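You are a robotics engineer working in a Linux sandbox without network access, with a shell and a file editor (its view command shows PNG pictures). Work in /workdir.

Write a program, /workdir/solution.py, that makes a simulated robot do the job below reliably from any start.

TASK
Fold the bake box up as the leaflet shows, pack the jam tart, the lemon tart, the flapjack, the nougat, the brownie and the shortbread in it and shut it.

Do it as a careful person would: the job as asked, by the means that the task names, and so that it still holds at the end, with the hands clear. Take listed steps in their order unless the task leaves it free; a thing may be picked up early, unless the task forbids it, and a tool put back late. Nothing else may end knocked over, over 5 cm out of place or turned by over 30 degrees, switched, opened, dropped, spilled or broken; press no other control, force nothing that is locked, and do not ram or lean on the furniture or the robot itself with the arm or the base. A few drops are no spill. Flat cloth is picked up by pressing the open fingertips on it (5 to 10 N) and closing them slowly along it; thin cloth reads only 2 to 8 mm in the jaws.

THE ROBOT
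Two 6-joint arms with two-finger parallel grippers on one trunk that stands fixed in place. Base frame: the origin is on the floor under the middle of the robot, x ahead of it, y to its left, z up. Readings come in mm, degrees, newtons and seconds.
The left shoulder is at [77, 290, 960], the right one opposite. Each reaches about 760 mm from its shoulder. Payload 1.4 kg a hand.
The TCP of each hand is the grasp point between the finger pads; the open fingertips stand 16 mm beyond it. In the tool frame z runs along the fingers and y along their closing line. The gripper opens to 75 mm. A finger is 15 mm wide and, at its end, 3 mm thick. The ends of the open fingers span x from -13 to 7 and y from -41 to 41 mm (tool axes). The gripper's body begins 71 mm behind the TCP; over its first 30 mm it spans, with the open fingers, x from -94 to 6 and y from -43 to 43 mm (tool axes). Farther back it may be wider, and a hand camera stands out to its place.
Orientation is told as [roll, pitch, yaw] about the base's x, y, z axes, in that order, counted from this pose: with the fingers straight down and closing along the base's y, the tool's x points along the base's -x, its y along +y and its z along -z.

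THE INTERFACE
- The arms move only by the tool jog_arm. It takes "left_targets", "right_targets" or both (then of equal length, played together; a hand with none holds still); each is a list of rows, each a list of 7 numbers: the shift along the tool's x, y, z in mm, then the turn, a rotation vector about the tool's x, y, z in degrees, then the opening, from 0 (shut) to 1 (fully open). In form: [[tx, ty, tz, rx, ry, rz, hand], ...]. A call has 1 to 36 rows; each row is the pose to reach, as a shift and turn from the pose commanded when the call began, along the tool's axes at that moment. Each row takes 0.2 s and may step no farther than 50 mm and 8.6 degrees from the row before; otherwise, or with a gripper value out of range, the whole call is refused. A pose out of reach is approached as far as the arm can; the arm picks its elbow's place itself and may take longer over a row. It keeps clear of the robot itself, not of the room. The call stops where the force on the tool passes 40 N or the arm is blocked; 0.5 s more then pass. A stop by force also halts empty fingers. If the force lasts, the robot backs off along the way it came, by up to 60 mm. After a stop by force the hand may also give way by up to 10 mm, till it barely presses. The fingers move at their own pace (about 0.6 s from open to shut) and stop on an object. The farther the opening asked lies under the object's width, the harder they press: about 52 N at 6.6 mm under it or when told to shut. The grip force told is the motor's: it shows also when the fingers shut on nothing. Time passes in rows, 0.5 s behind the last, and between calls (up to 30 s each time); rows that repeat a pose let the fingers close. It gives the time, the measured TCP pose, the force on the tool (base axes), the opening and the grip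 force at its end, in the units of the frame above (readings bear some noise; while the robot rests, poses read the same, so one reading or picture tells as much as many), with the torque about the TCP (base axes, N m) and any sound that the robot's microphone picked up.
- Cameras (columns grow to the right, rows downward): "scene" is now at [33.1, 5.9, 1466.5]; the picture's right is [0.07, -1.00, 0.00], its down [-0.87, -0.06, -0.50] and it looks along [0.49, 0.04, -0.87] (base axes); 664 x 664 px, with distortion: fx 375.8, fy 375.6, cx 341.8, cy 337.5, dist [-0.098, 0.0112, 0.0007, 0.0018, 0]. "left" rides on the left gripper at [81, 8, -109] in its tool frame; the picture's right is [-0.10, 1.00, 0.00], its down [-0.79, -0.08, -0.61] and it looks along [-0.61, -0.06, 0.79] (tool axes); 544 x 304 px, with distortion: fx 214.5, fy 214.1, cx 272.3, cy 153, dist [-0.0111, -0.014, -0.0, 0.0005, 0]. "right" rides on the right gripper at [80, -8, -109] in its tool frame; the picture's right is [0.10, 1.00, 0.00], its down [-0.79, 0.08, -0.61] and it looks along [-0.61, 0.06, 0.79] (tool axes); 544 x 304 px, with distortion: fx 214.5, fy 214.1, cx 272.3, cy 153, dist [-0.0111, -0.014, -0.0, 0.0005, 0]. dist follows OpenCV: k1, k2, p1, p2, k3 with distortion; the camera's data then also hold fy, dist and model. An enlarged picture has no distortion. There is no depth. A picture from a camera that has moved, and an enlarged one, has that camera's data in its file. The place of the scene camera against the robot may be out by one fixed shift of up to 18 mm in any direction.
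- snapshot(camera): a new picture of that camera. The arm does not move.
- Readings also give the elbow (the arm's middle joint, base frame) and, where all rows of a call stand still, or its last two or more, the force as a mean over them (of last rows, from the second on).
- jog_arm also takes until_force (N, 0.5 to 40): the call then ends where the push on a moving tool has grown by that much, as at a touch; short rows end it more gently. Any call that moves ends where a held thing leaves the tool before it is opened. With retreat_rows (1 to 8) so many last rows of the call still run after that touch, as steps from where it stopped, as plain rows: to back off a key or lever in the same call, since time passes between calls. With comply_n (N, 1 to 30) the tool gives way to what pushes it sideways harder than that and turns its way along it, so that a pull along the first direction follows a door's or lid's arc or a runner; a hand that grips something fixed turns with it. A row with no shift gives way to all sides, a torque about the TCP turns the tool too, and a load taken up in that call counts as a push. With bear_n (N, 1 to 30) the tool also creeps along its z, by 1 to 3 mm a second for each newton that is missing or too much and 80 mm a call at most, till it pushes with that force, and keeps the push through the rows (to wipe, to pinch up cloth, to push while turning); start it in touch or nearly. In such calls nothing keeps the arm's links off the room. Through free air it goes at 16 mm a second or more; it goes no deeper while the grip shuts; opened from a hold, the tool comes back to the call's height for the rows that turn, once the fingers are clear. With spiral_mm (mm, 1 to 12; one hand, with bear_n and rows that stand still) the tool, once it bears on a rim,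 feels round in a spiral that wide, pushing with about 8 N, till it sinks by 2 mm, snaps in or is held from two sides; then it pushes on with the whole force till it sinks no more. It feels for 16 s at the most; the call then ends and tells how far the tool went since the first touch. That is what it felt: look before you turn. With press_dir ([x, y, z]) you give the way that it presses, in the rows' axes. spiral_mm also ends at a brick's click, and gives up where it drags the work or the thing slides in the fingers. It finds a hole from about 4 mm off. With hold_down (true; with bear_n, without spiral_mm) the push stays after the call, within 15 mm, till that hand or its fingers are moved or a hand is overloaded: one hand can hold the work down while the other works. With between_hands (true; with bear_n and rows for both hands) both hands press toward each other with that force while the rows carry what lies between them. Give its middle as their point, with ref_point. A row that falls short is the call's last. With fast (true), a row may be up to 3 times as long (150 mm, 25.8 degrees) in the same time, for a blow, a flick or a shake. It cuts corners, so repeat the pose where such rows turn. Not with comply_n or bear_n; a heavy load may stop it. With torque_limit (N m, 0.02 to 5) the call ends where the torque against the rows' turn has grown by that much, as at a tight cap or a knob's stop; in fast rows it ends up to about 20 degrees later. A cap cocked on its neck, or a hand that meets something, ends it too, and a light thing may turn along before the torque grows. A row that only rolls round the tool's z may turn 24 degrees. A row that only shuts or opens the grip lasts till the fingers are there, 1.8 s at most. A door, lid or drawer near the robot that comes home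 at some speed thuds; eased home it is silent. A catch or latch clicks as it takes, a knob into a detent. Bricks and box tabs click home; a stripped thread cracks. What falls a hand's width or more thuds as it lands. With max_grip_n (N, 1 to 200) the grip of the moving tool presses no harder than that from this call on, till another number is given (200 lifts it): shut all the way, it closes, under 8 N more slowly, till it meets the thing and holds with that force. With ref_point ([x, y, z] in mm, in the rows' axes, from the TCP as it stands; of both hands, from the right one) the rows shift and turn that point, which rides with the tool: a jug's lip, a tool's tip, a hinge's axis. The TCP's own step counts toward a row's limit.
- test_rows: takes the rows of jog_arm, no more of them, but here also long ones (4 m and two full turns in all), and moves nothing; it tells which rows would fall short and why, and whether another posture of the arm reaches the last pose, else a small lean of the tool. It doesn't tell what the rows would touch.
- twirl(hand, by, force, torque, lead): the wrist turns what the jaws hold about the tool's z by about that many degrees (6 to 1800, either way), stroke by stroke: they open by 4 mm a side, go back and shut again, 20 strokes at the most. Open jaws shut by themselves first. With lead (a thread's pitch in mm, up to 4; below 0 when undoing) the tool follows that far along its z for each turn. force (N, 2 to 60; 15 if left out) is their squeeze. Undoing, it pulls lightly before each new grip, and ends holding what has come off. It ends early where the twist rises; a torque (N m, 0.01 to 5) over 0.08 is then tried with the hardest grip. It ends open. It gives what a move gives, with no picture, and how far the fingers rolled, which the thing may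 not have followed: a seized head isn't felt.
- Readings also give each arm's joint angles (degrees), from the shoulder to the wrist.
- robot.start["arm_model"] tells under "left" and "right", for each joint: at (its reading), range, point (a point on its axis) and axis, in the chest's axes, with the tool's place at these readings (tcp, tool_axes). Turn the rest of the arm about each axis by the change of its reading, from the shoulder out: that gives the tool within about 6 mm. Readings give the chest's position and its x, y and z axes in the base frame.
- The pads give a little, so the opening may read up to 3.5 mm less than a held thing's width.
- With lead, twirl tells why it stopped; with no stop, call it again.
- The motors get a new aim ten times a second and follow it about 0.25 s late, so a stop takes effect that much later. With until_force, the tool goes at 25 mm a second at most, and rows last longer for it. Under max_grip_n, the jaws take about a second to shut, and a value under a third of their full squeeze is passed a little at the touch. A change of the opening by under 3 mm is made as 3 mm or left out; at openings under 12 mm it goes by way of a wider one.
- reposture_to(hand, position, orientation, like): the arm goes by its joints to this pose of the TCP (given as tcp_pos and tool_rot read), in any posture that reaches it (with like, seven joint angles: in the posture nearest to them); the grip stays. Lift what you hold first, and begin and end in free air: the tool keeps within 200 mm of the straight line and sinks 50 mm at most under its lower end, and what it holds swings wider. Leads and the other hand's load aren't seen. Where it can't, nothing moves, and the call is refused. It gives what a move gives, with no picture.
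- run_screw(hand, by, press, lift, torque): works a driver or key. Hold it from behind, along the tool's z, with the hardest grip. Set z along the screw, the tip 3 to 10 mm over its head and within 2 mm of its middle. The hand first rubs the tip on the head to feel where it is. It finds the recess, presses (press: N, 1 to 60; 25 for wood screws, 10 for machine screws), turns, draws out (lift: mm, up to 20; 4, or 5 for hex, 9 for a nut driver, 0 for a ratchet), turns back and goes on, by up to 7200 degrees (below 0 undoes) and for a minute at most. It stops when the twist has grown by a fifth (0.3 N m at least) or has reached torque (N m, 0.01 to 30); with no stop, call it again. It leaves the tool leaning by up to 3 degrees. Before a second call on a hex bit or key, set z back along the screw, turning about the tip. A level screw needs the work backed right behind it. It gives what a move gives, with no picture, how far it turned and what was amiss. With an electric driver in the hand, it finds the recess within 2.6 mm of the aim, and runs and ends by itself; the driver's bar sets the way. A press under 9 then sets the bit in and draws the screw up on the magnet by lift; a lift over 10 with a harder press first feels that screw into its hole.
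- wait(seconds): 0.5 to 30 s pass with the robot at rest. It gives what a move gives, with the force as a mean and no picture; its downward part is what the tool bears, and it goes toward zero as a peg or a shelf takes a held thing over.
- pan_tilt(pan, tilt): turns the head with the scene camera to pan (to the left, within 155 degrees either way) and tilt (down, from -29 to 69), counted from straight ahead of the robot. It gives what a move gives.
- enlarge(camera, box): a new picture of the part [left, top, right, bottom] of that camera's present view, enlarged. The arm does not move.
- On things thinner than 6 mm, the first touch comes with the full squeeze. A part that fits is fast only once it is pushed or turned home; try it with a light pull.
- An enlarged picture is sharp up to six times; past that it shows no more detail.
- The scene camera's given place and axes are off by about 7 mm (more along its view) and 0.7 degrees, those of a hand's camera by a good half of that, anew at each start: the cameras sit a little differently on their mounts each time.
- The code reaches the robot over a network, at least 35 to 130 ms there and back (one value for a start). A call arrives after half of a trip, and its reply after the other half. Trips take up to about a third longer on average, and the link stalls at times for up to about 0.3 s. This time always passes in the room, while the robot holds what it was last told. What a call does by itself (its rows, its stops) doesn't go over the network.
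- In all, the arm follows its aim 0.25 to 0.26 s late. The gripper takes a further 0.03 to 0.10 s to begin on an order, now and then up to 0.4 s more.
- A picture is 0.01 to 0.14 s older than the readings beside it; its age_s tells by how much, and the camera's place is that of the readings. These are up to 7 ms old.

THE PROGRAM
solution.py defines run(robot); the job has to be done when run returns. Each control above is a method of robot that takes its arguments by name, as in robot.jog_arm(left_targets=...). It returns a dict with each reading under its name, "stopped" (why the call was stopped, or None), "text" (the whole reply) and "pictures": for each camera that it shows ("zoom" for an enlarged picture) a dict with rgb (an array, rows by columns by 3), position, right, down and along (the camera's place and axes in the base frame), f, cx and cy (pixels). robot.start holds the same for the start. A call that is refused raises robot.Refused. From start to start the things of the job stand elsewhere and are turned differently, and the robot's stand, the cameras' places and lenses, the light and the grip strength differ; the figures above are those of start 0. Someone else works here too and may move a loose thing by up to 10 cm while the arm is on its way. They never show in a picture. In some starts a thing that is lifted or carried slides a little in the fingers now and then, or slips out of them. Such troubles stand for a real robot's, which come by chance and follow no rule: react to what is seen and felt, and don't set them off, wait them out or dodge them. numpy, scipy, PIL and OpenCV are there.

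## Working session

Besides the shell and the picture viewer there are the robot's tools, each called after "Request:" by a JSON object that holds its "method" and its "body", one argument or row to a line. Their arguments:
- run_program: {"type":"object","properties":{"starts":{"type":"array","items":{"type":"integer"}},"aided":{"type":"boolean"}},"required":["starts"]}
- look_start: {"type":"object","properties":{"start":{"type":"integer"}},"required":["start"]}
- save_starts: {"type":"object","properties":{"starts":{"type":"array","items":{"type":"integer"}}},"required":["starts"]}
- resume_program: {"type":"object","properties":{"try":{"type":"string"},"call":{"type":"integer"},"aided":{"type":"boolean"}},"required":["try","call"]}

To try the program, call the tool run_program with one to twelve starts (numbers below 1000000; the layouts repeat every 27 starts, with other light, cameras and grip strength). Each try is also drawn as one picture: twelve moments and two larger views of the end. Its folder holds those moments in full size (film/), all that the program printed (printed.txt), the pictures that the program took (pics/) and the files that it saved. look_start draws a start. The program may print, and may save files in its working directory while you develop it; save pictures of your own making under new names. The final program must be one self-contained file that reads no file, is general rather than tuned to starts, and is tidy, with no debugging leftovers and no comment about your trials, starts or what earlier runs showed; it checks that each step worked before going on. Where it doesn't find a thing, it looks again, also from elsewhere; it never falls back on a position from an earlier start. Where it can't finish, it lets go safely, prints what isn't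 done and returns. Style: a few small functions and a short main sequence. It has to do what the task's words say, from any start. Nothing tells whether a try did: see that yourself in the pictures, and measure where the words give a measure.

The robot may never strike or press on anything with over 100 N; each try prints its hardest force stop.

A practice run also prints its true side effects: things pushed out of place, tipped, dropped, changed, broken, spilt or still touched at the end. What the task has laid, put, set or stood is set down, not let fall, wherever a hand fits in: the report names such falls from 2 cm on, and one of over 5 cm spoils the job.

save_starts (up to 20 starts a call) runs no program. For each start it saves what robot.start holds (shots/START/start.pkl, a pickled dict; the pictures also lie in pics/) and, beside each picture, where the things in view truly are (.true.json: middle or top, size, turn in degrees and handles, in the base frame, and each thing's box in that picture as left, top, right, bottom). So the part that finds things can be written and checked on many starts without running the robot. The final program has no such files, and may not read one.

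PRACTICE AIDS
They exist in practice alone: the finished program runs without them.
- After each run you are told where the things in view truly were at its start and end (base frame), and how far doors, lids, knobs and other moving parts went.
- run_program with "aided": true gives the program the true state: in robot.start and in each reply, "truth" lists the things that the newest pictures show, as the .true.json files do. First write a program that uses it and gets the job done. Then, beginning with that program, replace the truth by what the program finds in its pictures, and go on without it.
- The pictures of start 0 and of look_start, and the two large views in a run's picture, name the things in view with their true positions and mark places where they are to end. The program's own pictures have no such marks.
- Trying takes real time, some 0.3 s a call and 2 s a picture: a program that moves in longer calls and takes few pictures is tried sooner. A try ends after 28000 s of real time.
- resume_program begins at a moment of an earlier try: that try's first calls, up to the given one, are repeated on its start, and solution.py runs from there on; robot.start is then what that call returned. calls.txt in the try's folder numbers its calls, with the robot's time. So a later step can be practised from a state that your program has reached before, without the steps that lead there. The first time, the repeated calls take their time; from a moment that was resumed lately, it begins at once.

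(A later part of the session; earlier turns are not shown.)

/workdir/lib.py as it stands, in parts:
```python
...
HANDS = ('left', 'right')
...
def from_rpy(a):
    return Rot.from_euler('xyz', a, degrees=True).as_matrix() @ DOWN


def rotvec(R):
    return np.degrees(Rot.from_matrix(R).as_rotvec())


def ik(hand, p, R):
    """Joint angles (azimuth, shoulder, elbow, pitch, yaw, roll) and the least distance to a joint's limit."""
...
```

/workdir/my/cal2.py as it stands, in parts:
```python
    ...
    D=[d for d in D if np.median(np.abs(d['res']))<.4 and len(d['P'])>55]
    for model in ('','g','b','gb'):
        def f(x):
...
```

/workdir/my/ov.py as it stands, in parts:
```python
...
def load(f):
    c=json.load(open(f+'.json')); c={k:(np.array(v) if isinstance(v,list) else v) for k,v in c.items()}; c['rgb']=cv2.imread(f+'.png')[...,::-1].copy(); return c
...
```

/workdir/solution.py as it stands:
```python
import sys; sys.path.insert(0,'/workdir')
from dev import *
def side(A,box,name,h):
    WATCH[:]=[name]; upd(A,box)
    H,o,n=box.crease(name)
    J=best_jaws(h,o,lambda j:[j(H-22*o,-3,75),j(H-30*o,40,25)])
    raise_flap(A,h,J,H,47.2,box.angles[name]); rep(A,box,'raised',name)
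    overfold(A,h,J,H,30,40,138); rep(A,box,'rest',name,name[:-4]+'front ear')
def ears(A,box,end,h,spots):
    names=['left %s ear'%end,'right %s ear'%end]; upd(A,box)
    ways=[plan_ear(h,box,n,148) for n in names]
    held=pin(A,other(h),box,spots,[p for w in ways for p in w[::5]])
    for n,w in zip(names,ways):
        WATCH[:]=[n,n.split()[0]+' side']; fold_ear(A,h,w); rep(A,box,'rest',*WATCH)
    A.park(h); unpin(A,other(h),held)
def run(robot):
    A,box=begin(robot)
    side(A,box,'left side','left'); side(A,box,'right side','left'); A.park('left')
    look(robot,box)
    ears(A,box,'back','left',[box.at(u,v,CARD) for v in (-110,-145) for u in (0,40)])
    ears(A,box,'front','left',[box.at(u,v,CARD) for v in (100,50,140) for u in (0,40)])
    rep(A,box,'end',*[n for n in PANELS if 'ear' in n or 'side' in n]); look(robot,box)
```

View /workdir/my/v1.jpg

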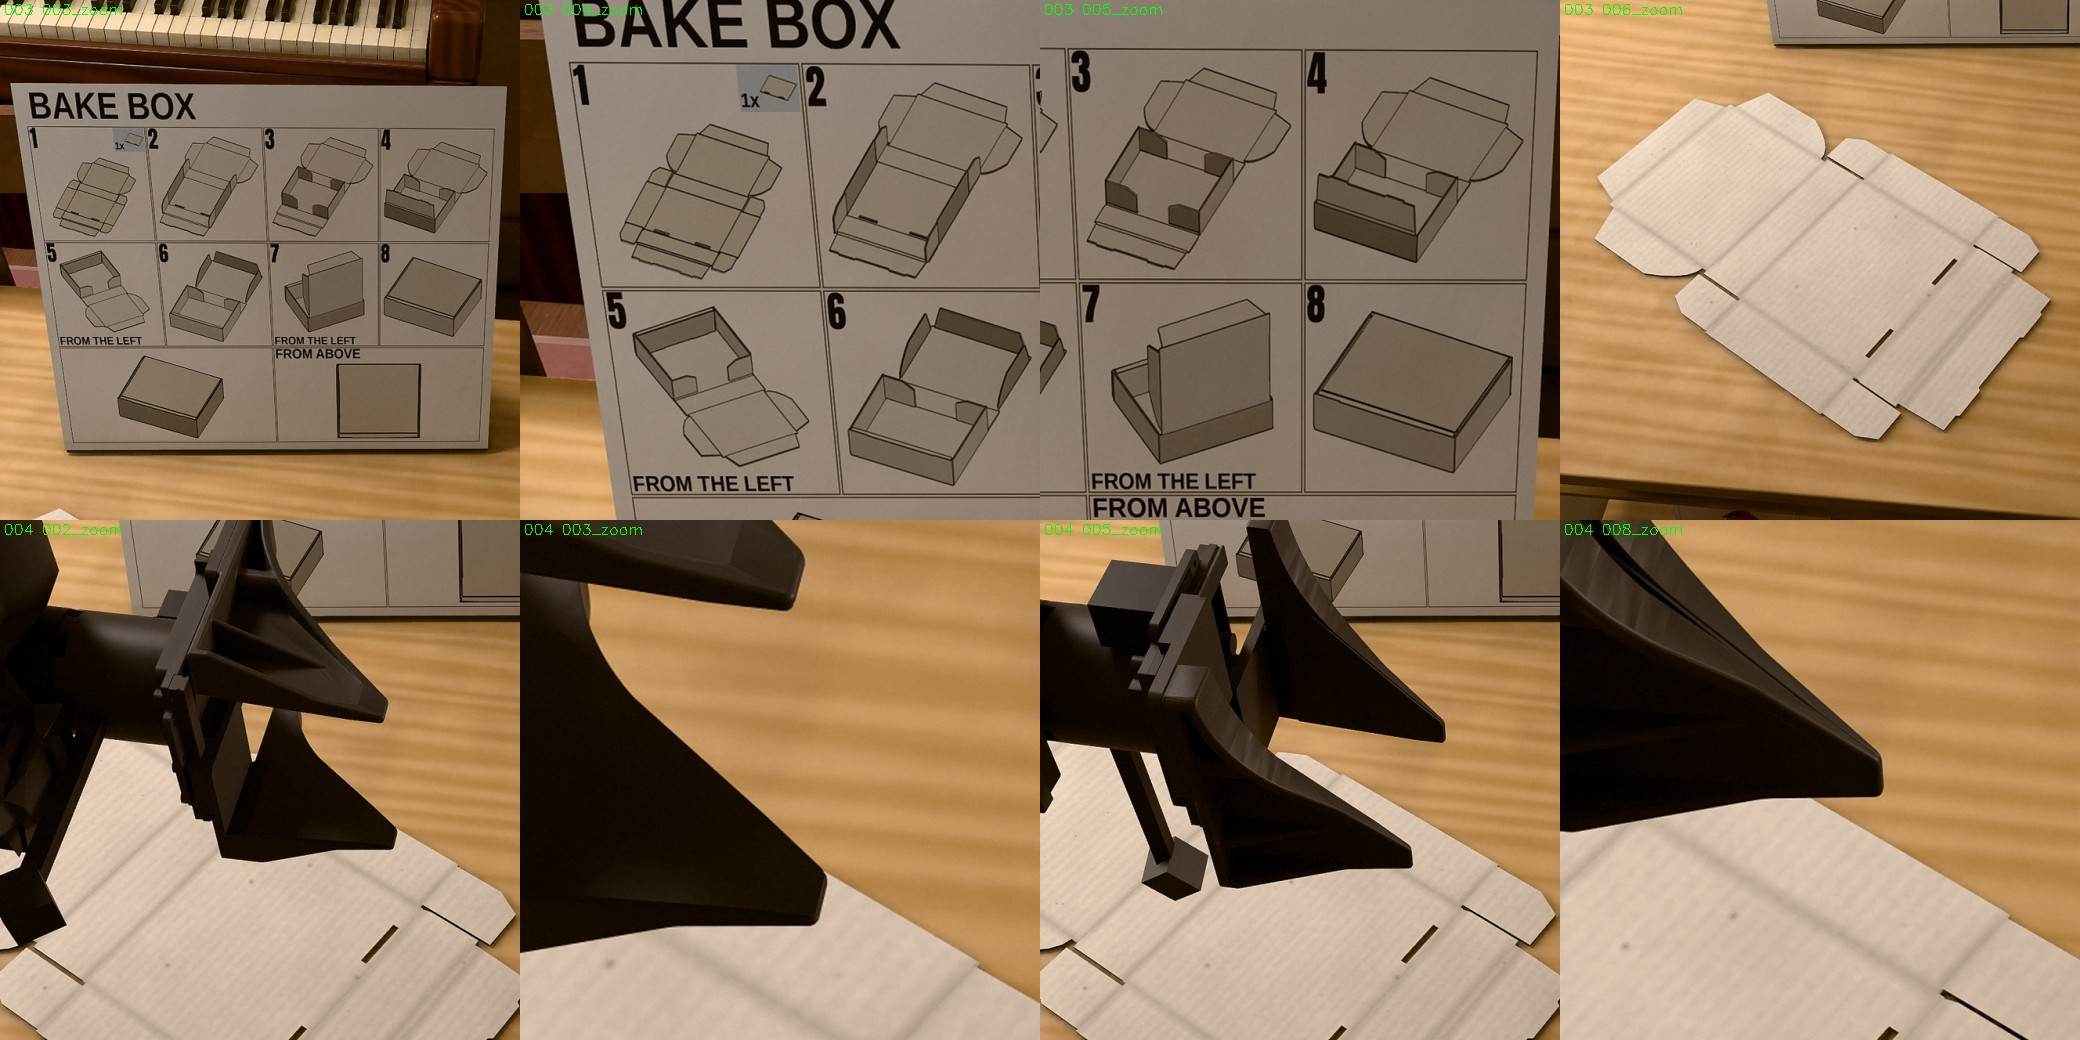

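```bash
cd /workdir && python3 - <<'E'
import json,glob
for s in range(27):
    T={}
    for f in glob.glob(f'shots/{s}/pics/*.true.json'):
        d=json.load(open(f))
        for t in (d if isinstance(d,list) else d.get('things',d)): T[t['name']]=t
    b,t=T['bake box'],T['baking tray']
    print(s,b['centre'],b['yaw'],b['size'],'tray',t['centre'][:2],t['yaw'],[(n,v.get('centre'),v.get('yaw'),v.get('size')) for n,v in T.items() if 'leaf' in n] )
E
cat my/cal1.py; cat my/tips.py | head -30; ls runs/016_start2; cat runs/016_start2/solution.py 2>/dev/null
```

```text
import sys; sys.path.insert(0,'/workdir')
from vis import *
import pickle
def truepose(ts):
    loc={'bake box':(0,0),'left side':(-115.1,0),'right side':(115.1,0),'front wall':(0,-100.1),'wall top':(0,-127),'inner wall':(0,-154),'back wall':(0,100.1),'lid':(0,195.3),'lid flap':(0,286)}
    A,B=[],[]
    for n,t in ts.items():
        k=n[9:] or n
        if k in loc and n.startswith('bake'): A.append(loc[k]); B.append(t['centre'][:2])
    A,B=np.array(A),np.array(B)
    return least_squares(lambda x:(A@rz(x[2])[:2,:2].T+x[:2]-B).ravel(),[*ts['bake box']['centre'][:2],ts['bake box']['yaw']]).x
if __name__=='__main__':
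  out={}
  for s in (18,2,45):
    L=pickle.load(open(f'runs/016_start{s}/log.pkl','rb')); ts={}
    for r in L: ts.update(truth(r))
    box=Box(*truepose(ts)); print(s,box.pose); ims=[]; out[s]=[]
    for r in L[2:]:
        h=r['hand']; pic=r['pictures'][h]; m=r['move']; p=np.array(m[h+'_tcp_pos']); R=from_rpy(m[h+'_tool_rot'])
        mask=hand_mask(pic,p,R,75)
        x,res,P,e,n=fit_cam(pic,box,mask)
        dR=Rot.from_rotvec(np.radians(x[3:])).as_matrix(); tip=p+R@TIP
        terr=pic['position']+x[:3]+dR@(tip-pic['position'])-tip
        if s==18: print(h[0],'n',len(P),'med %.2f'%np.median(np.abs(res.fun)),'rot',x[3:],'tip err',terr,'q',ik(h,p,R)[0].round(),'cmd err',p-r['cmd'][0])
        out[s].append(dict(h=h,p=p,R=R,pic={k:v for k,v in pic.items() if k!='rgb'},x=x,P=P,e=e,n=n,res=res.fun,cmd=r['cmd'],J=res.jac))
        im=pic['rgb'].copy(); im[mask]//=2
        for q in project(moved(pic,x),P): cv2.circle(im,tuple(int(round(v)) for v in q),1,(0,0,255),-1)
        ims.append(im)
    if s==18: cv2.imwrite('my/v.jpg',np.vstack([np.hstack(ims[i:i+4]) for i in (0,8,16,24)])[...,::-1])
  pickle.dump(out,open('my/cal.pkl','wb'))
import sys; sys.path.insert(0,'/workdir')
from vis import *
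import pickle
ims=[]
mount={(18,'left'):[6.1,-.1,-4],(18,'right'):[-11.3,-.9,6.5],(2,'left'):[-.4,2.3,.3],(2,'right'):[-1.9,-.9,-2.7],(45,'left'):[2.8,2.1,-2.6],(45,'right'):[.4,-.5,1.4]}
for s in (18,2,45):
    L=pickle.load(open(f'runs/016_start{s}/log.pkl','rb')); row=[]
    for h in HANDS:
        rs=[r for r in L[2:] if r['hand']==h]; pic=rs[0]['pictures'][h]; m=rs[0]['move']
        p=np.array(m[h+'_tcp_pos']); R=from_rpy(m[h+'_tool_rot'])
        im=np.median([r['pictures'][h]['rgb'] for r in rs],0).astype('u1')
        big=cv2.resize(im[100:240,180:370],None,fx=5,fy=5,interpolation=cv2.INTER_CUBIC)
        c=moved(pic,np.r_[R@mount[s,h],0,0,0])
        F=np.array([(x,sg*y,z) for sg in (-1,1) for x,y,z in ((-8,37.5,16),(-8,41,16),(5,37.5,16),(5,41,16),(5,37.5,-20),(5,37.5,-50))])
        for q in project(c,F@R.T+p): cv2.circle(big,tuple(int(v) for v in (q-[180,100]+.5)*5),3,(0,255,0),-1)
        row.append(big); print(s,h,R.T@(pic['position']-p),pic['f'],pic['cx'],pic['cy'],m[h+'_finger_gap'])
    ims.append(np.hstack(row))
cv2.imwrite('my/v.jpg',np.vstack(ims)[...,::-1])
calls.txt
film
film.png
log.pkl
pics
printed.txt
solution.py
import sys,time,pickle
sys.path.insert(0,'/workdir')
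from lib import *
def run(robot):
    t0=time.time()
    A=Arms(robot); box=Box(); sc=robot.start['pictures']['scene']
    for h in HANDS: A.repose(h,*PARK[h])
    r=robot.snapshot(camera='scene'); t=truth(r)
    box.pose[:]=[*t['bake box']['centre'][:2],t['bake box']['yaw']]
    log=[r,zoom(robot,sc,box.at(0,60,0),290)]
    rng=np.random.default_rng(1)
    for h in HANDS:
        k=0; poses=[]
        while len(poses)<14:
            R=aim(rng.uniform(-180,180),rng.uniform(0,40),0); R=R@rz(rng.uniform(-180,180))
            look=R@np.array([-.61,0,.79])
            if look[2]>-.6: continue
            cam=box.at(rng.uniform(-60,60),rng.uniform(-60,100),0)-look*rng.uniform(200,290)
            p=cam-R@np.array([81,0,-109])
            q,m=ik(h,p,R)
            if m>8 and 810<p[2]<900 and p[0]<520 and (hand_points(75)@R.T+p)[:,2].min()>790: poses.append((q[5],p,R))
        for _,p,R in sorted(poses,key=lambda x:x[0]):
            qa,qb=ik(h,*A.cmd[h])[0],ik(h,p,R)[0]
            way=[fk(h,qa+t*(qb-qa))[:2] for t in np.linspace(0,1,int(np.abs(qa-qb).max()/6)+2)[1:]]
            way=[(c+max(0,810-c[2])*UP,Rc) for c,Rc in way]
            m=A.move(**{h:way+way[-1:]},step=45)
            r=robot.snapshot(camera=h); r['cmd']=(p,R); r['hand']=h; r['move']=dict(m); log.append(r)
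        A.repose(h,*PARK[h])
    pickle.dump([dict(r) for r in log],open('log.pkl','wb'))
    print(time.time()-t0, list(r.keys()), {k:v for k,v in r['pictures'][h].items() if k!='rgb'})Traceback (most recent call last):
  File "<stdin>", line 7, in <module>
KeyError: 'baking tray'
```

```bash
cd /workdir && ./mont.py 16 'pics/*left.png@1:13:2' 'pics/*right.png@1:13:2' -w 480 -c 4; cat my/cal3.py | head -50; cat my/exp_fold.py | head -60
```

```text
/workdir/runs/016_start2 12
import sys; sys.path.insert(0,'/workdir')
src=open('my/cal2.py').read().split('for s in out:')[0]; exec(src)
for s,h in ((18,'left'),(45,'left'),(45,'right'),(2,'right')):
    D=[d for d in out[s] if d['h']==h]; prev=ik(h,np.array(PARK[h][0],float),PARK[h][1])[0]
    for d in D: q=ik(h,*d['cmd'])[0]; d['dir']=q-prev; prev=q
    D=[d for d in D if np.median(np.abs(d['res']))<.4 and len(d['P'])>55]
    n=len(D); sig=np.array([.25,.25,.25,1,1,.5])
    def f(x):
        r=[np.sum((project(campose(d,np.r_[x[:6]+x[12+6*i:18+6*i],x[6:12]],'')[0],d['P'])-d['e'])*d['n'],1)*20/np.sqrt(len(d['P'])) for i,d in enumerate(D)]
        return np.r_[np.concatenate(r),x[:6]/5,x[6:9]/8,x[9:12]/.5,(x[12:].reshape(-1,6)/sig).ravel()]
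    x=least_squares(f,np.zeros(12+6*n),loss='soft_l1',max_nfev=12).x
    print(s,h,x[:6],x[6:12])
    for i,d in enumerate(D):
        q=ik(h,d['p'],d['R'])[0]
        print('  e',x[12+6*i:18+6*i],'grav',grav(h,q)[3:],'dir',d['dir'].round(),'q',q.round(),'cmd-q',ik(h,*d['cmd'])[0]-q)
import sys; sys.path.insert(0,'/workdir')
from dev import *
def straddle(H,o,d,tau,gap,sign,lean,N,share=0.0):
    """inner fingertip d inside the crease on the card; hand tilted by tau"""
    a=np.cross(o,UP)
    R=turn(a,tau)@turn(o,lean)@np.column_stack([np.cross(sign*o,-UP),sign*o,-UP])
    inner=np.array([-2,-sign*gap/2,15.5])
    P=Pose(H-d*o+1.4*UP,R,gap,-N*UP,inner)
    P.point=P.point+share*gap*o
    return P


def fold(A,box,name,h,L,d,tau1,peak,N=26,G=16,lean=None):
    H,o,n=box.crease(name)
    best=max(((min(inverse(h,P.p,P.R)[1] for P in (straddle(H,o,d,t,g,s,l,0) for t,g in ((-3,75),(tau1,17))))-1.2*abs(l),s,l) for s in (1,-1) for l in range(-20,21,5)))
    _,s,l=best; print(name,h,best)
    S=lambda tau,gap,N,share=0: straddle(H,o,d,tau,gap,s,l,N,share)
    def with_gap(P,g): P.gap=g; return P
    A.travel(h,S(-2.5,75,0).shifted(15*UP))
    A.move(h,[S(-2.5,75,0),S(-2.5,75,N,.3)],8)
    A.move(h,[with_gap(S(-2.5,L+d,N,.3),L+d-20)]*7,3,max_grip_n=G); rep(A,box,'nipped',name,h=h)
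    d1=A.gap(h)-L
    def chord(tau):
        th=np.radians(tau)+np.arcsin(d1/L*np.sin(np.radians(tau)))
        return np.sqrt(d1*d1+L*L+2*d1*L*np.cos(th))
    A.move(h,[with_gap(S(t,chord(t),N),L+d-20) for t in np.linspace(0,30,11)],8); rep(A,box,'lifted',name,h=h)
    g1=(d1*np.sin(np.radians(180-peak))+3)/np.cos(np.radians(peak-90-tau1))
    A.move(h,[S(t,g,k) for t,g,k in zip(np.linspace(30,tau1,12),np.linspace(A.gap(h),g1,12),np.linspace(N,16,12))]+[S(tau1,g1,16)]*2,8); rep(A,box,'over',name,h=h)
    A.wait(8); rep(A,box,'held',name,h=h)
    A.move(h,[S(tau1,55,8),S(20,55,0).shifted(5*UP),S(10,55,0).shifted(50*UP)],10); rep(A,box,'rest',name,h=h)
def run(robot):
    A,box=begin(robot)
    fold(A,box,'left side','left',47.2,19,46,138)
    fold(A,box,'right side','left',47.2,19,46,138)
    A.park('left'); look(robot,box)
```

```bash
cd /workdir && python3 - <<'E'
import json,glob
for s in range(27):
    T={}
    for f in glob.glob(f'shots/{s}/pics/*.true.json'):
        d=json.load(open(f))
        for t in (d if isinstance(d,list) else d.get('things',d)): T[t['name']]=t
    b,t=T['bake box'],T.get('baking tray',{})
    print(s,b['centre'][:2],b['yaw'],b['size'],'tray',t.get('centre'),t.get('yaw'),[n for n in T if 'bake box' not in n and n not in('jam tart','lemon tart','flapjack','nougat','brownie','shortbread','baking tray')] )
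E
python3 my/tips.py; cp my/v.jpg my/v1.jpg; ./mont.py 16 'pics/*left.png@1:9:2' 'pics/*right.png@1:9:2' -w 480 -c 4; python3 -c "
import cv2,numpy as np
a=cv2.imread('my/v.jpg');b=cv2.imread('my/v1.jpg')[:1400]; b=cv2.resize(b,(1920,int(b.shape[0]*1920/b.shape[1])))[:700]
cv2.imwrite('my/v.jpg',np.vstack([a,b]))"
```

```text
0 [484.0, 207.0] -30.0 [183.0, 153.0, 3.0] tray None None []
1 [486.0, 248.0] -9.0 [183.0, 153.0, 3.0] tray None None []
2 [393.0, 192.0] 7.0 [183.0, 153.0, 3.0] tray [414.0, -180.0, 744.0] -143.0 []
3 [417.0, 239.0] -98.0 [183.0, 153.0, 3.0] tray [367.0, -101.0, 744.0] -31.0 []
4 [462.0, 114.0] -40.0 [183.0, 153.0, 3.0] tray None None []
5 [499.0, 242.0] -39.0 [183.0, 153.0, 3.0] tray None None []
6 [559.0, 244.0] 32.0 [183.0, 153.0, 3.0] tray None None []
7 [506.0, 220.0] 11.0 [183.0, 153.0, 3.0] tray None None []
8 [478.0, 137.0] -43.0 [183.0, 153.0, 3.0] tray None None []
9 [374.0, 188.0] -71.0 [183.0, 153.0, 3.0] tray None None []
10 [517.0, 205.0] -11.0 [183.0, 153.0, 3.0] tray [421.0, -223.0, 744.0] 106.0 []
11 [394.0, 178.0] -37.0 [183.0, 153.0, 3.0] tray [506.0, -182.0, 744.0] -168.0 []
12 [469.0, 206.0] 51.0 [183.0, 153.0, 3.0] tray [514.0, -189.0, 744.0] 138.0 []
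13 [485.0, 149.0] -37.0 [183.0, 153.0, 3.0] tray [522.0, -206.0, 744.0] 36.0 []
14 [415.0, 113.0] -61.0 [183.0, 153.0, 3.0] tray None None []
15 [397.0, 143.0] -72.0 [183.0, 153.0, 3.0] tray [439.0, -162.0, 744.0] -63.0 []
16 [517.0, 256.0] -24.0 [183.0, 153.0, 3.0] tray [557.0, -176.0, 744.0] -10.0 []
17 [397.0, 229.0] -106.0 [183.0, 153.0, 3.0] tray [372.0, -129.0, 744.0] -81.0 []
18 [405.0, 189.0] -89.0 [183.0, 153.0, 3.0] tray [346.0, -129.0, 744.0] 179.0 []
19 [422.0, 251.0] -122.0 [183.0, 153.0, 3.0] tray [402.0, -81.0, 744.0] 24.0 []
20 [447.0, 318.0] -27.0 [183.0, 153.0, 3.0] tray None None []
21 [297.0, 150.0] -28.0 [183.0, 153.0, 3.0] tray [275.0, -171.0, 744.0] 172.0 []
22 [335.0, 365.0] -68.0 [183.0, 153.0, 3.0] tray None None []
23 [453.0, 111.0] 4.0 [183.0, 153.0, 3.0] tray None None []
24 [287.0, 206.0] -101.0 [183.0, 153.0, 3.0] tray [299.0, -83.0, 744.0] 177.0 []
25 [348.0, 329.0] -21.0 [183.0, 153.0, 3.0] tray [319.0, -44.0, 744.0] 28.0 []
26 [345.0, 235.0] -15.0 [183.0, 153.0, 3.0] tray [272.0, -96.0, 744.0] -5.0 []
18 left [  79.     7.7 -110.8] 214.5 272.3 153.0 75.0
18 right [  81.    -6.8 -109.2] 214.5 272.3 153.0 75.0
2 left [  79.     8.  -110.8] 214.5 272.3 153.0 75.2
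2 right [  80.8   -6.8 -109.4] 214.5 272.3 153.0 75.2
45 left [  79.1    7.7 -111. ] 214.5 272.3 153.0 74.9
45 right [  81.1   -7.  -109.2] 214.5 272.3 153.0 74.9
/workdir/runs/016_start2 8
```

View /workdir/my/v.jpg

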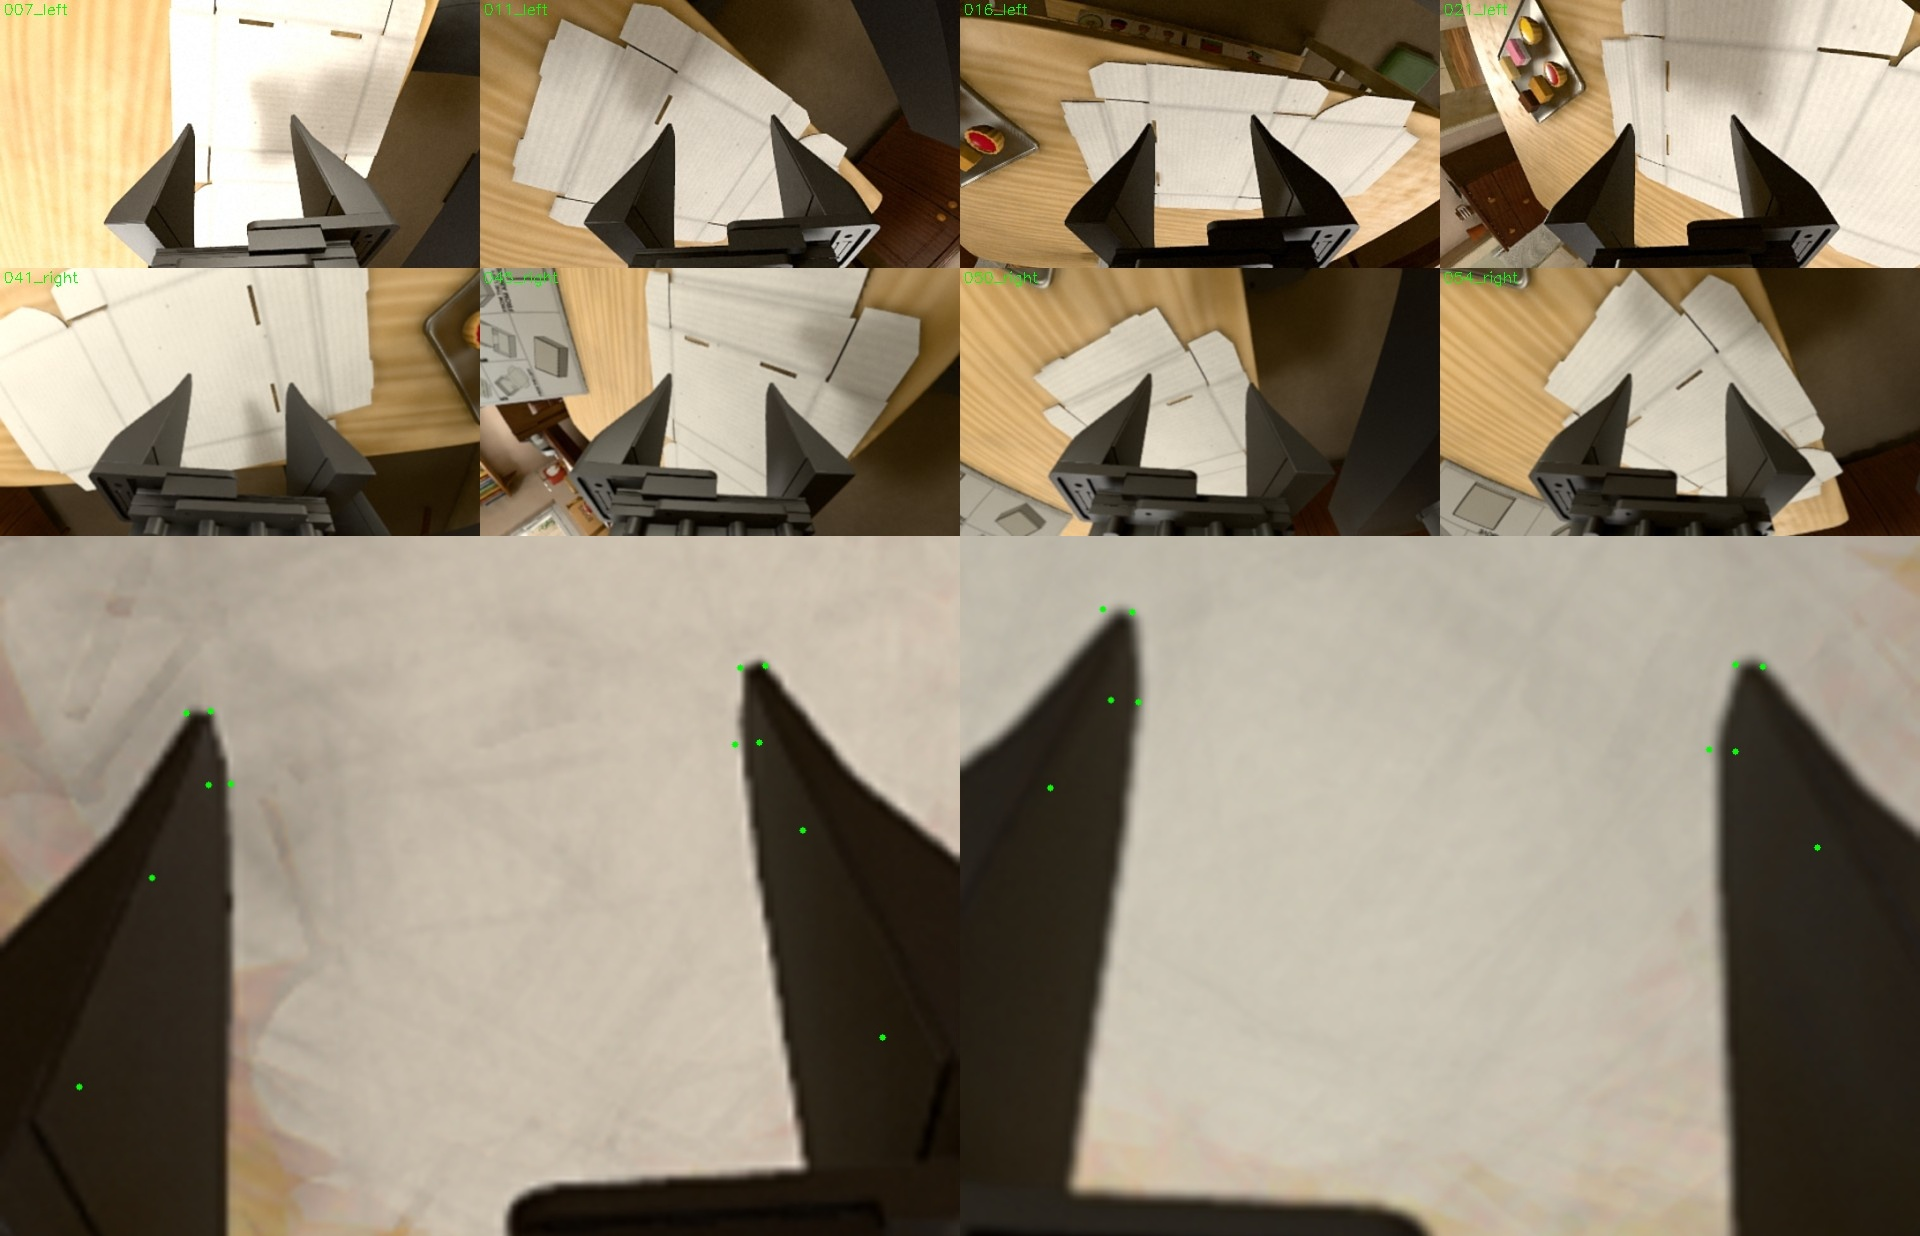

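```bash
cd /workdir && sed -i "s/for model in ('','g','b','gb')/for model in ('',)/" my/cal2.py && python3 my/cal2.py; cat my/top.py | head -40
```

```text
18 l 13     dq [-0.6  0.7 -0.6  0.7  0.8  4.7] mount [ 6.1 -0.1 -4. ] [ 0.2 -0.5  0. ] rms tip [1.9 2.2 0.9] rot [0.4 0.7 0.3]  
18 r 14     dq [ 0.7 -0.9  1.7 -2.5 -0.7  0.5] mount [-11.3  -0.9   6.5] [-0.2  0.2  0. ] rms tip [3.2 1.6 1.8] rot [0.5 0.8 0.3]  
2 l 10     dq [-0.   2.2 -1.3  1.9  2.   0.1] mount [-0.4  2.3  0.3] [ 0.2  0.4 -0. ] rms tip [2.5 2.9 2.9] rot [0.7 0.9 0.2]  
2 r 13     dq [-0.8  1.5 -0.8  0.7  1.7  0.4] mount [-1.9 -0.9 -2.7] [-0.2 -0.3  0. ] rms tip [2.1 2.1 2.2] rot [0.8 1.2 0.2]  
45 l 13     dq [-0.6  0.5 -0.6  0.7  0.8  4.3] mount [ 2.8  2.1 -2.6] [ 0.3 -0.  -0. ] rms tip [1.8 2.5 0.9] rot [0.5 0.7 0.3]  
45 r 14     dq [ 0.8 -0.9  1.6 -2.3 -0.8  0.2] mount [ 0.4 -0.5  1.4] [-0.2 -0.6  0. ] rms tip [3.2 1.5 2.2] rot [0.5 0.9 0.3]  
import sys,pickle; sys.path.insert(0,'/workdir')
from lib import *
out=[]
s=3.5
for i in range(27):
    pic=pickle.load(open(f'shots/{i}/start.pkl','rb'))['pictures']['scene']
    xs=np.arange(950,0,-s); ys=np.arange(750,-450,-s)
    P=np.stack(np.broadcast_arrays(xs[:,None],ys[None,:],740.),-1)
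    m=project(pic,P).astype('f4'); o=cv2.remap(pic['rgb'][...,::-1],m[...,0],m[...,1],cv2.INTER_LINEAR).copy()
    px=lambda x,y:(int((750-y)/s),int((950-x)/s))
    for x in range(200,900,200):
        for y in range(-400,700,200): cv2.circle(o,px(x,y),2,(255,0,0) if y else (0,0,255),-1)
    for y in (300,-300): cv2.circle(o,px(60,y),int(560/s),(0,255,0),1)
    cv2.putText(o,str(i),(3,14),0,.5,(0,255,0),2); out.append(o)
out+= [out[0]*0]*3
cv2.imwrite('my/v.jpg',np.vstack([np.hstack(out[k*5:k*5+5]) for k in range(6)]))
```

```bash
cd /workdir && python3 my/top.py
```

```text
(no output)
```

View /workdir/my/v.jpg

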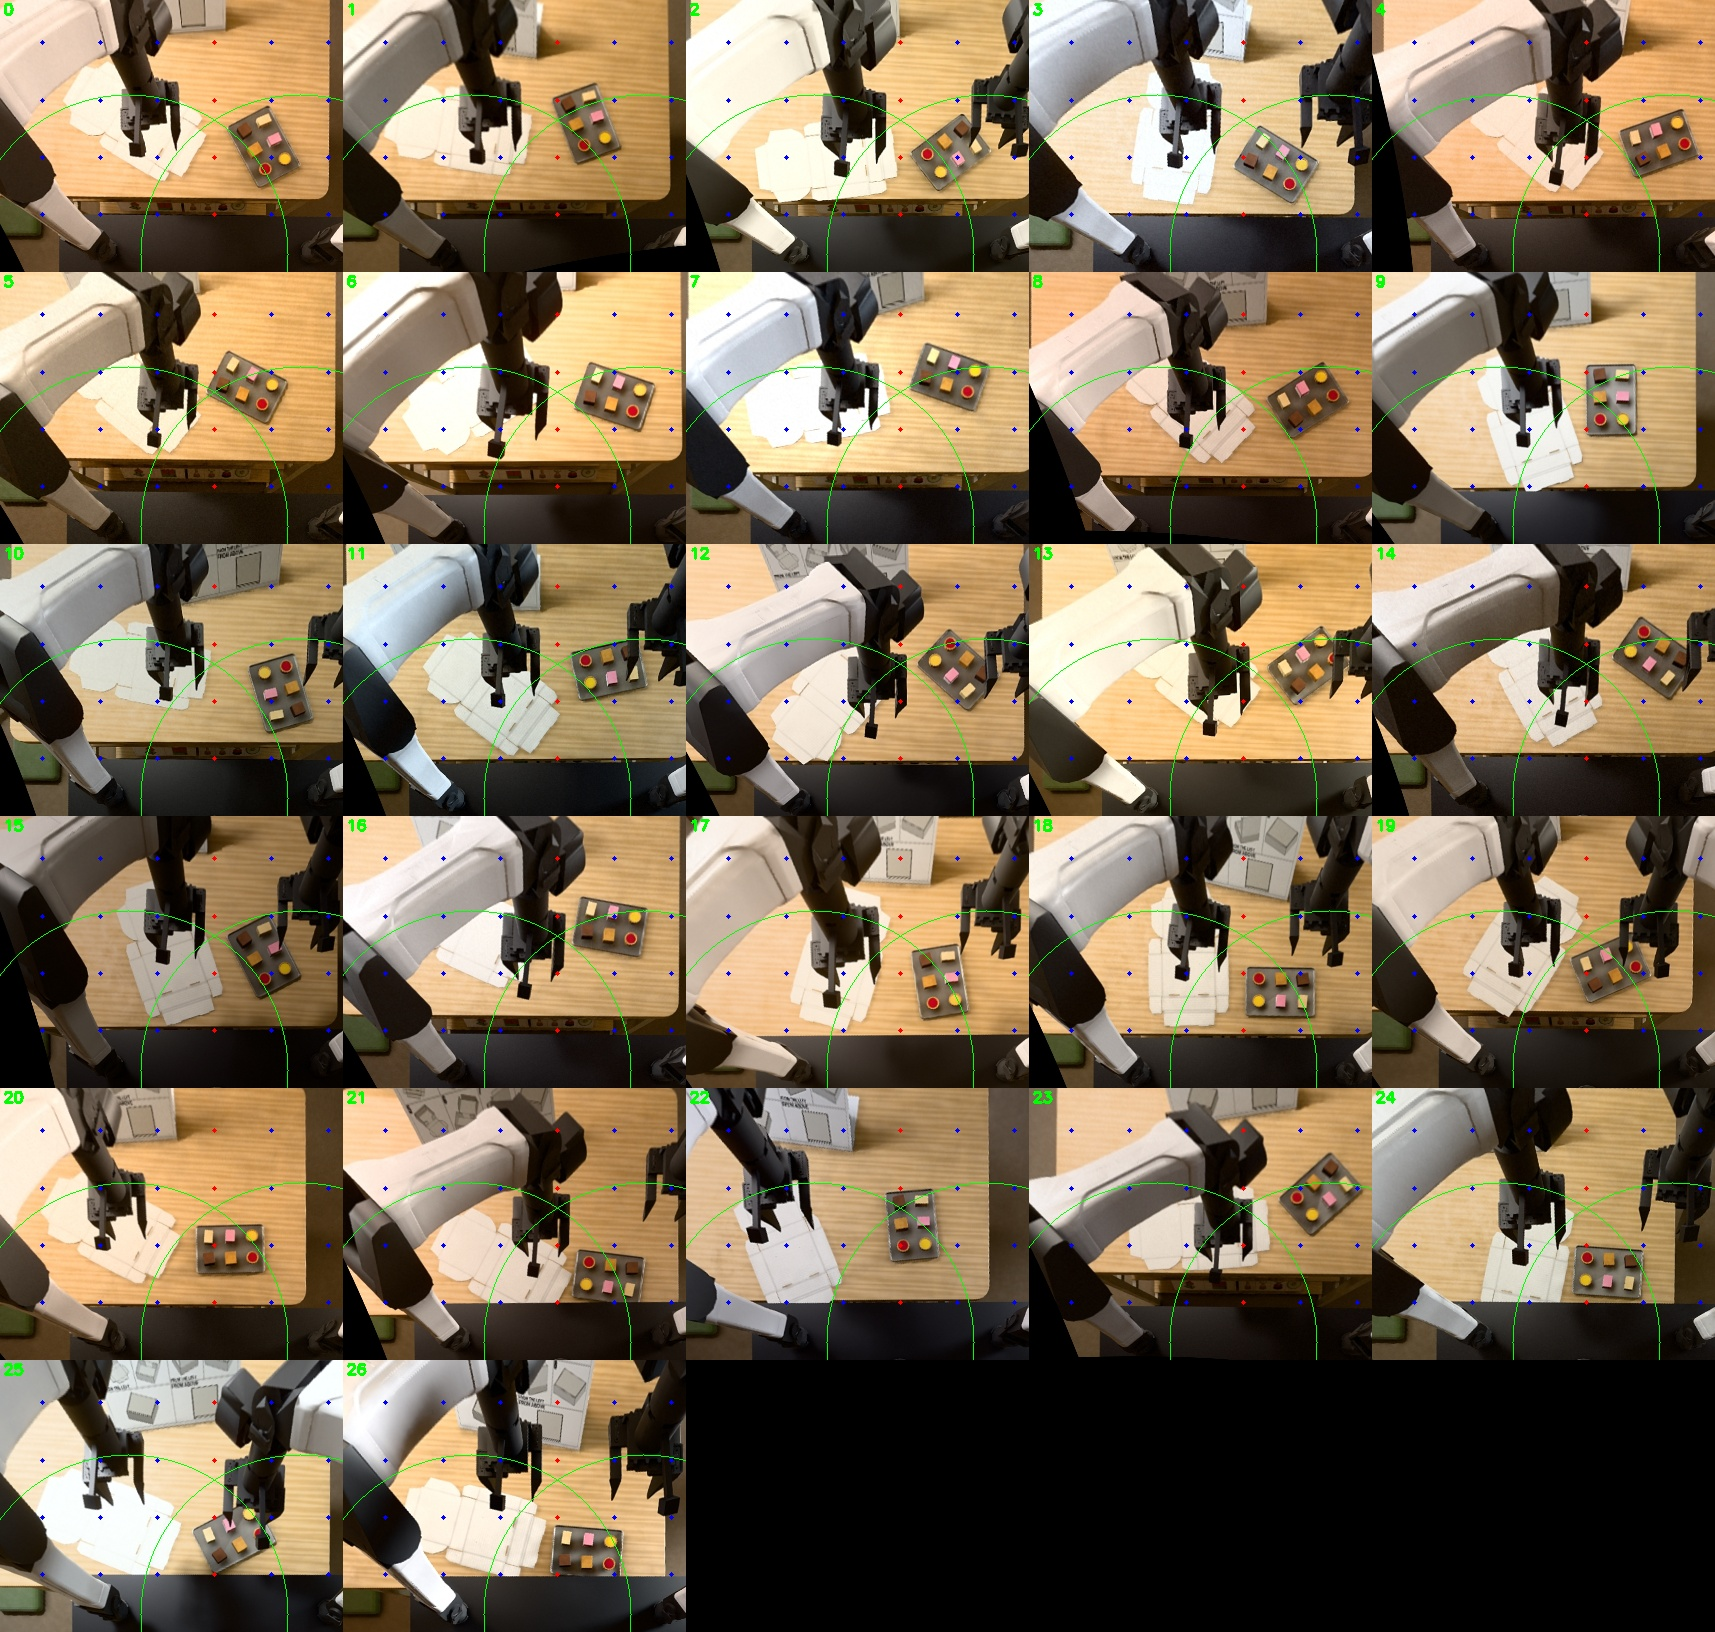

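```bash
cd /workdir && python3 - <<'E'
import sys,pickle; sys.path.insert(0,'/workdir')
from lib import *
np.set_printoptions(precision=2,suppress=True)
for s in (18,2):
    L=pickle.load(open(f'runs/016_start{s}/log.pkl','rb'))
    for h in HANDS:
        E=[];Q=[]
        for r in L[2:]:
            if r['hand']!=h: continue
            m=r['move']; p=np.array(m[h+'_tcp_pos']); R=from_rpy(m[h+'_tool_rot'])
            E.append(np.r_[p-r['cmd'][0],rotvec(R@r['cmd'][1].T)]); Q.append(ik(h,p,R)[0]-ik(h,*r['cmd'])[0])
        print(s,h,'mean',np.mean(E,0),'sd',np.std(E,0),'\n   q mean',np.mean(Q,0),'sd',np.std(Q,0))
print(L[5]['move']['text'][:1500])
E
tail -25 runs/024_start18/calls.txt | cut -c1-220; grep -n "def pry" -A3 -r runs/*/solution.py | head; grep -n "pry(" runs/01[0-5]*/solution.py | head -20
```

```text
18 left mean [-0.31  0.12 -0.23  0.1   0.11  0.16] sd [0.76 1.01 1.5  0.28 0.43 0.21] 
   q mean [-0.03  0.04  0.04  0.03  0.1  -0.2 ] sd [0.15 0.46 0.38 0.35 0.26 0.18]
18 right mean [ 0.3  -0.25 -0.15 -0.01  0.08  0.13] sd [0.86 0.82 3.1  0.34 0.34 0.14] 
   q mean [-0.06 -0.07  0.13 -0.06  0.11 -0.18] sd [0.14 0.55 0.56 0.42 0.26 0.18]
2 left mean [-0.53 -0.02  0.08 -0.06  0.04  0.22] sd [0.66 0.69 1.22 0.23 0.37 0.22] 
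   q mean [ 0.03 -0.11  0.1   0.03 -0.08 -0.19] sd [0.13 0.35 0.29 0.34 0.25 0.18]
2 right mean [-0.35  0.06 -1.6  -0.1   0.11  0.17] sd [1.04 0.94 2.37 0.44 0.31 0.18] 
   q mean [ 0.02  0.16 -0.01 -0.04  0.08 -0.16] sd [0.13 0.5  0.75 0.49 0.32 0.19]
time_s: 14.3
left_tcp_pos: [369.8, 200.3, 839.1]
left_tool_rot: [8.9, 6.5, 54.6]
left_force: [-0.6, -0.7, -0.2]
left_ft_torque: [-0.01, 0.1, 0.04]
left_finger_gap: 75.2
left_finger_force: 0.0
left_joint angles: [9.9, 32.3, 0.0, 98.2, 60.4, 88.1, 63.8]
left_elbow: [219.0, 272.0, 1183.0]
right_tcp_pos: [231.4, -401.9, 989.5]
right_tool_rot: [-0.3, -0.3, -15.2]
right_force: [0.1, -0.4, 0.4]
right_ft_torque: [-0.05, 0.0, -0.04]
right_finger_gap: 75.2
right_finger_force: 0.0
right_joint angles: [-27.8, -6.8, 0.0, 108.8, 77.7, 90.2, -12.5]
right_elbow: [49.9, -295.1, 1222.1]
left joints allow a turn about the tool's z of: [190.0, -50.0]
chest position: [0.2, 0.1, 960.0]
chest axes: [[1.0, 0.0, 0.0], [0.0, 1.0, 0.0], [0.0, 0.0, 1.0]]
head pan, tilt: [-3.0, 61.0]
47 153.9 s jog_arm
48 162.5 s wait
49 165.7 s jog_arm
50 168.3 s jog_arm
51 169.3 s jog_arm
52 177.9 s wait
53 178.9 s jog_arm
54 179.7 s jog_arm
55 180.5 s jog_arm
56 181.3 s jog_arm
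57 183.0 s jog_arm
58 184.3 s jog_arm
59 185.1 s jog_arm
60 189.4 s jog_arm
61 190.4 s jog_arm
62 199.0 s wait
63 200.0 s jog_arm
64 200.8 s jog_arm
65 205.5 s jog_arm
66 214.1 s wait
67 217.3 s jog_arm
68 223.7 s jog_arm
69 227.3 s jog_arm
70 228.5 s jog_arm
71 228.6 s enlarge
runs/013_start18/solution.py:17:        pry(A,h,H,o,L,R1,N+i,f,52,lambda:rep(A,box,'top',name)); rep(A,box,'pried',name)
```

```bash
cd /workdir && cat runs/013_start18/solution.py; cat runs/013_start18/printed.txt | head -40; cat runs/024_start18/printed.txt | cut -c1-250 | head -40
```

```text
import sys,time
sys.path.insert(0,'/workdir')
from lib import *
def upd(A,box):
    t=truth(A.last)
    if 'bake box' in t: box.pose[:]=[*t['bake box']['centre'][:2],t['bake box']['yaw']]
    box.angle.update(angles(A.last))
def rep(A,box,tag,*names):
    upd(A,box); an=angles(A.last); print(tag,box.pose,[an.get(n) for n in names],flush=True)
def flap(A,box,name,h,g,L,spots,over,N=9,f=3.5):
    H,o,n=box.crease(name)
    way=sweep_way(H,o,n,L,5,over,tilt=10)
    R1=facing(h,-o,7,[H+(L-39)*o,H+(L-60)*o+35*UP]); R2=facing(h,-o,20,[way[0][0],way[-1][0]])
    avoid=np.vstack([body([(H+(L-39)*o+20*UP,R1),(H+(L-60)*o+50*UP,R1)],75),body([(p-R2@TIP,R2) for p,_ in way[::4]+way[-1:]])])
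    held=hold(A,g,box,spots,avoid,-18*UP+2*o)
    for i in range(3):
        pry(A,h,H,o,L,R1,N+i,f,52,lambda:rep(A,box,'top',name)); rep(A,box,'pried',name)
        if box.angle[name]>8: break
    A.move(**{h:[(H+(L+15)*o+40*UP-R2@TIP,R2,0),(H+(L+10)*o+3*UP-R2@TIP,R2,0)]},step=20)
    A.move(**{h:[pressing(h,p-R2@TIP,R2,4.5*t*min(1,i/3)) for i,(p,t) in enumerate(way)]},step=8); rep(A,box,'over',name)
    A.move(**{h:[(p-R2@TIP,R2) for p,t in way[::-1][:8]]+[(way[-8][0]+40*UP+10*o-R2@TIP,R2)]},step=12); rep(A,box,'rest',name)
    park(A,h); let_go(A,g,*held); park(A,g); rep(A,box,'parked',name)
def ear(A,box,name,h,g,spots,over):
    H,o,n=box.crease(name); H=H.copy(); H[2]=TABLE+20
    way=[(H+38*polar(o,n,a)-5*polar(o,n,a+90),polar(o,n,a+90)) for a in np.linspace(-25,over,16)]
    R=facing(h,n,0,[way[0][0],way[8][0],way[-1][0]])
    held=hold(A,g,box,spots,body([(p-R@TIP,R) for p,_ in way[::3]]),-10*UP)
    travel(A,h,way[0][0]-R@TIP,R,0)
    A.move(**{h:[pressing(h,p-R@TIP,R,1.3*t*min(1,i/4)) for i,(p,t) in enumerate(way)]},step=8); rep(A,box,'over',name)
    A.move(**{h:[(p-R@TIP,R) for p,t in way[::-1][:7]]+[(way[-7][0]+50*UP-R@TIP,R)]},step=12); rep(A,box,'rest',name,name.split()[0]+' side')
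    park(A,h); let_go(A,g,*held); park(A,g)
def run(robot):
    t0=time.time()
    A=Arms(robot); sc=robot.start['pictures']['scene']; box=Box()
    for h in HANDS: A.repose(h,*PARK[h])
    upd(A,box)
    flap(A,box,'left side','left','right',47.2,[box.at(u,0,2) for u in (20,35,50,65)],126)
    flap(A,box,'right side','right','left',47.2,[box.at(-u,0,2) for u in (20,35,50)],126)
    zoom(robot,sc,box.at(0,0,20),170)
    ear(A,box,'left front ear','left','right',[box.at(u,v,2) for u,v in ((30,40),(40,100),(50,150))],122)
    ear(A,box,'left back ear','left','right',[box.at(u,v,2) for u,v in ((30,-40),(40,-100),(50,-150))],128)
    zoom(robot,sc,box.at(0,0,20),170)
    ear(A,box,'right front ear','right','left',[box.at(-u,v,2) for u,v in ((30,40),(40,100),(50,150))],122)
    ear(A,box,'right back ear','right','left',[box.at(-u,v,2) for u,v in ((30,-40),(40,-100),(50,-150))],128)
    zoom(robot,sc,box.at(0,0,20),170); print(time.time()-t0)
  facing left margin 46 lean 0 sign 1
  facing left margin 47 lean 0 sign 1
  hold right margin 32 clear 59 walls 33 spot 0 az 0 tilt 40 roll -90
  pry contact s -5.1 z 0.6
top [405. 188. -89.] [39.7]
pried [405. 188. -89.] [14.8]
over [405. 188. -89.] [114.6]
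rest [405. 188. -89.] [57.5]
parked [404. 188. -89.] [57.4]
  facing right margin 32 lean -10 sign -1
  facing right margin 36 lean 0 sign -1
  hold left margin 48 clear 51 walls 24 spot 2 az -90 tilt 20 roll 90
  pry contact s 1.1 z 3.2
top [404. 188. -89.] [21.6]
pried [404. 188. -89.] [5.3]
  pry contact s 0.1 z 3.4
top [404. 189. -89.] [37.2]
pried [404. 189. -89.] [14.9]
over [404. 189. -89.] [125.7]
rest [404. 189. -89.] [63.8]
parked [404. 189. -89.] [None]
  facing left margin 42 lean 0 sign 1
  hold right margin 29 clear 35 walls 21 spot 1 az 30 tilt 40 roll 0
over [404. 187. -88.] [1.5]
rest [402. 185. -87.] [1.1, 57.5]
  facing left margin 30 lean 0 sign 1
  hold right margin 33 clear 58 walls 31 spot 0 az 0 tilt 10 roll -90
over [402. 185. -87.] [145.4]
rest [402. 185. -87.] [73.4, 52.4]
  facing right margin 28 lean -10 sign -1
  hold left margin 29 clear 61 walls 29 spot 2 az -90 tilt 10 roll 0
over [402. 187. -88.] [-1.5]
rest [402. 187. -88.] [-1.5, None]
  facing right margin 3 lean -30 sign 1
  hold left margin 24 clear 55 walls 36 spot 2 az 90 tilt 10 roll 0
over [402. 187. -88.] [0.0]
rest [402. 187. -88.] [None, 46.9]
386.39295196533203
  stroke depth 19.5 chord 64.3 held 1  [36.9] gap 62.1 f 8.7 F [-0.2  2.1 24.8] 
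  stroke depth 24.1 chord 59.6 held 0  [64.3] gap 52.7 f 7.2 F [-0.4  0.8 23.1] 
  stroke depth 15.1 chord 55.0 held 0  [82.2] gap 46.0 f 0.0 F [-0.5  1.3 23.4] 
  stroke depth 15.6 chord 55.2 held 0  [87.1] gap 48.5 f 0.1 F [-0.5  2.8 24.1] 
  stroke depth 15.4 chord 55.1 held 0  [98.0] gap 46.7 f 0.1 F [-0.1  2.3 25.6] 
raised [404. 206. -90.] [52.6]  
  over gap 23.1  [139.7] gap 20.9 f 4.2 F [-0.7  3.9 17.7] 
rest [404. 202. -89.] [82.9, 0.1]  
  stroke depth 25.3 chord 69.2 held 1  [38.0] gap 67.4 f 7.4 F [ 0.8 -1.1 24.3] 
  stroke depth 24.1 chord 59.6 held 0  [65.6] gap 52.2 f 6.9 F [ 0.5 -1.9 23.5] 
raised [404. 197. -89.] [33.3]  
  over gap 23.1  [78.8] gap 35.2 f 9.0 F [ 0.3 -4.  18.7] 
rest [405. 220. -89.] [45.0, 0.0]  
  ear left [27.  0.  0.  0.  8.]
  ear left [ 38.   0. 315.  12.   6.]
  pin right [ 62.  24.  23.   3. -40.]
  over  [1.5, 82.9]  
rest [382. 170. -91.] [1.5, 82.9]  
  over  [0.0, None]  
rest [382. 170. -91.] [0.0, None]  
  ear left [-18.  30. 135.  24.   8.]
  ear left [18. 30. 45. 12.  3.]
  pin right [ 24.  26.  28.   5. -40.]
  over  [0.1, 82.9]  
rest [382. 170. -91.] [0.1, 82.9]  
  over  [0.0, 44.6]  
rest [382. 170. -91.] [0.0, 44.6]  
stopped: stopped in row 3 (right hand): the arm was blocked (forearm on the other arm); the commanded pose is now the measured one
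end [382. 170. -91.] [82.9, 0.1, 1.5, 44.6, 0.0, None]  
```

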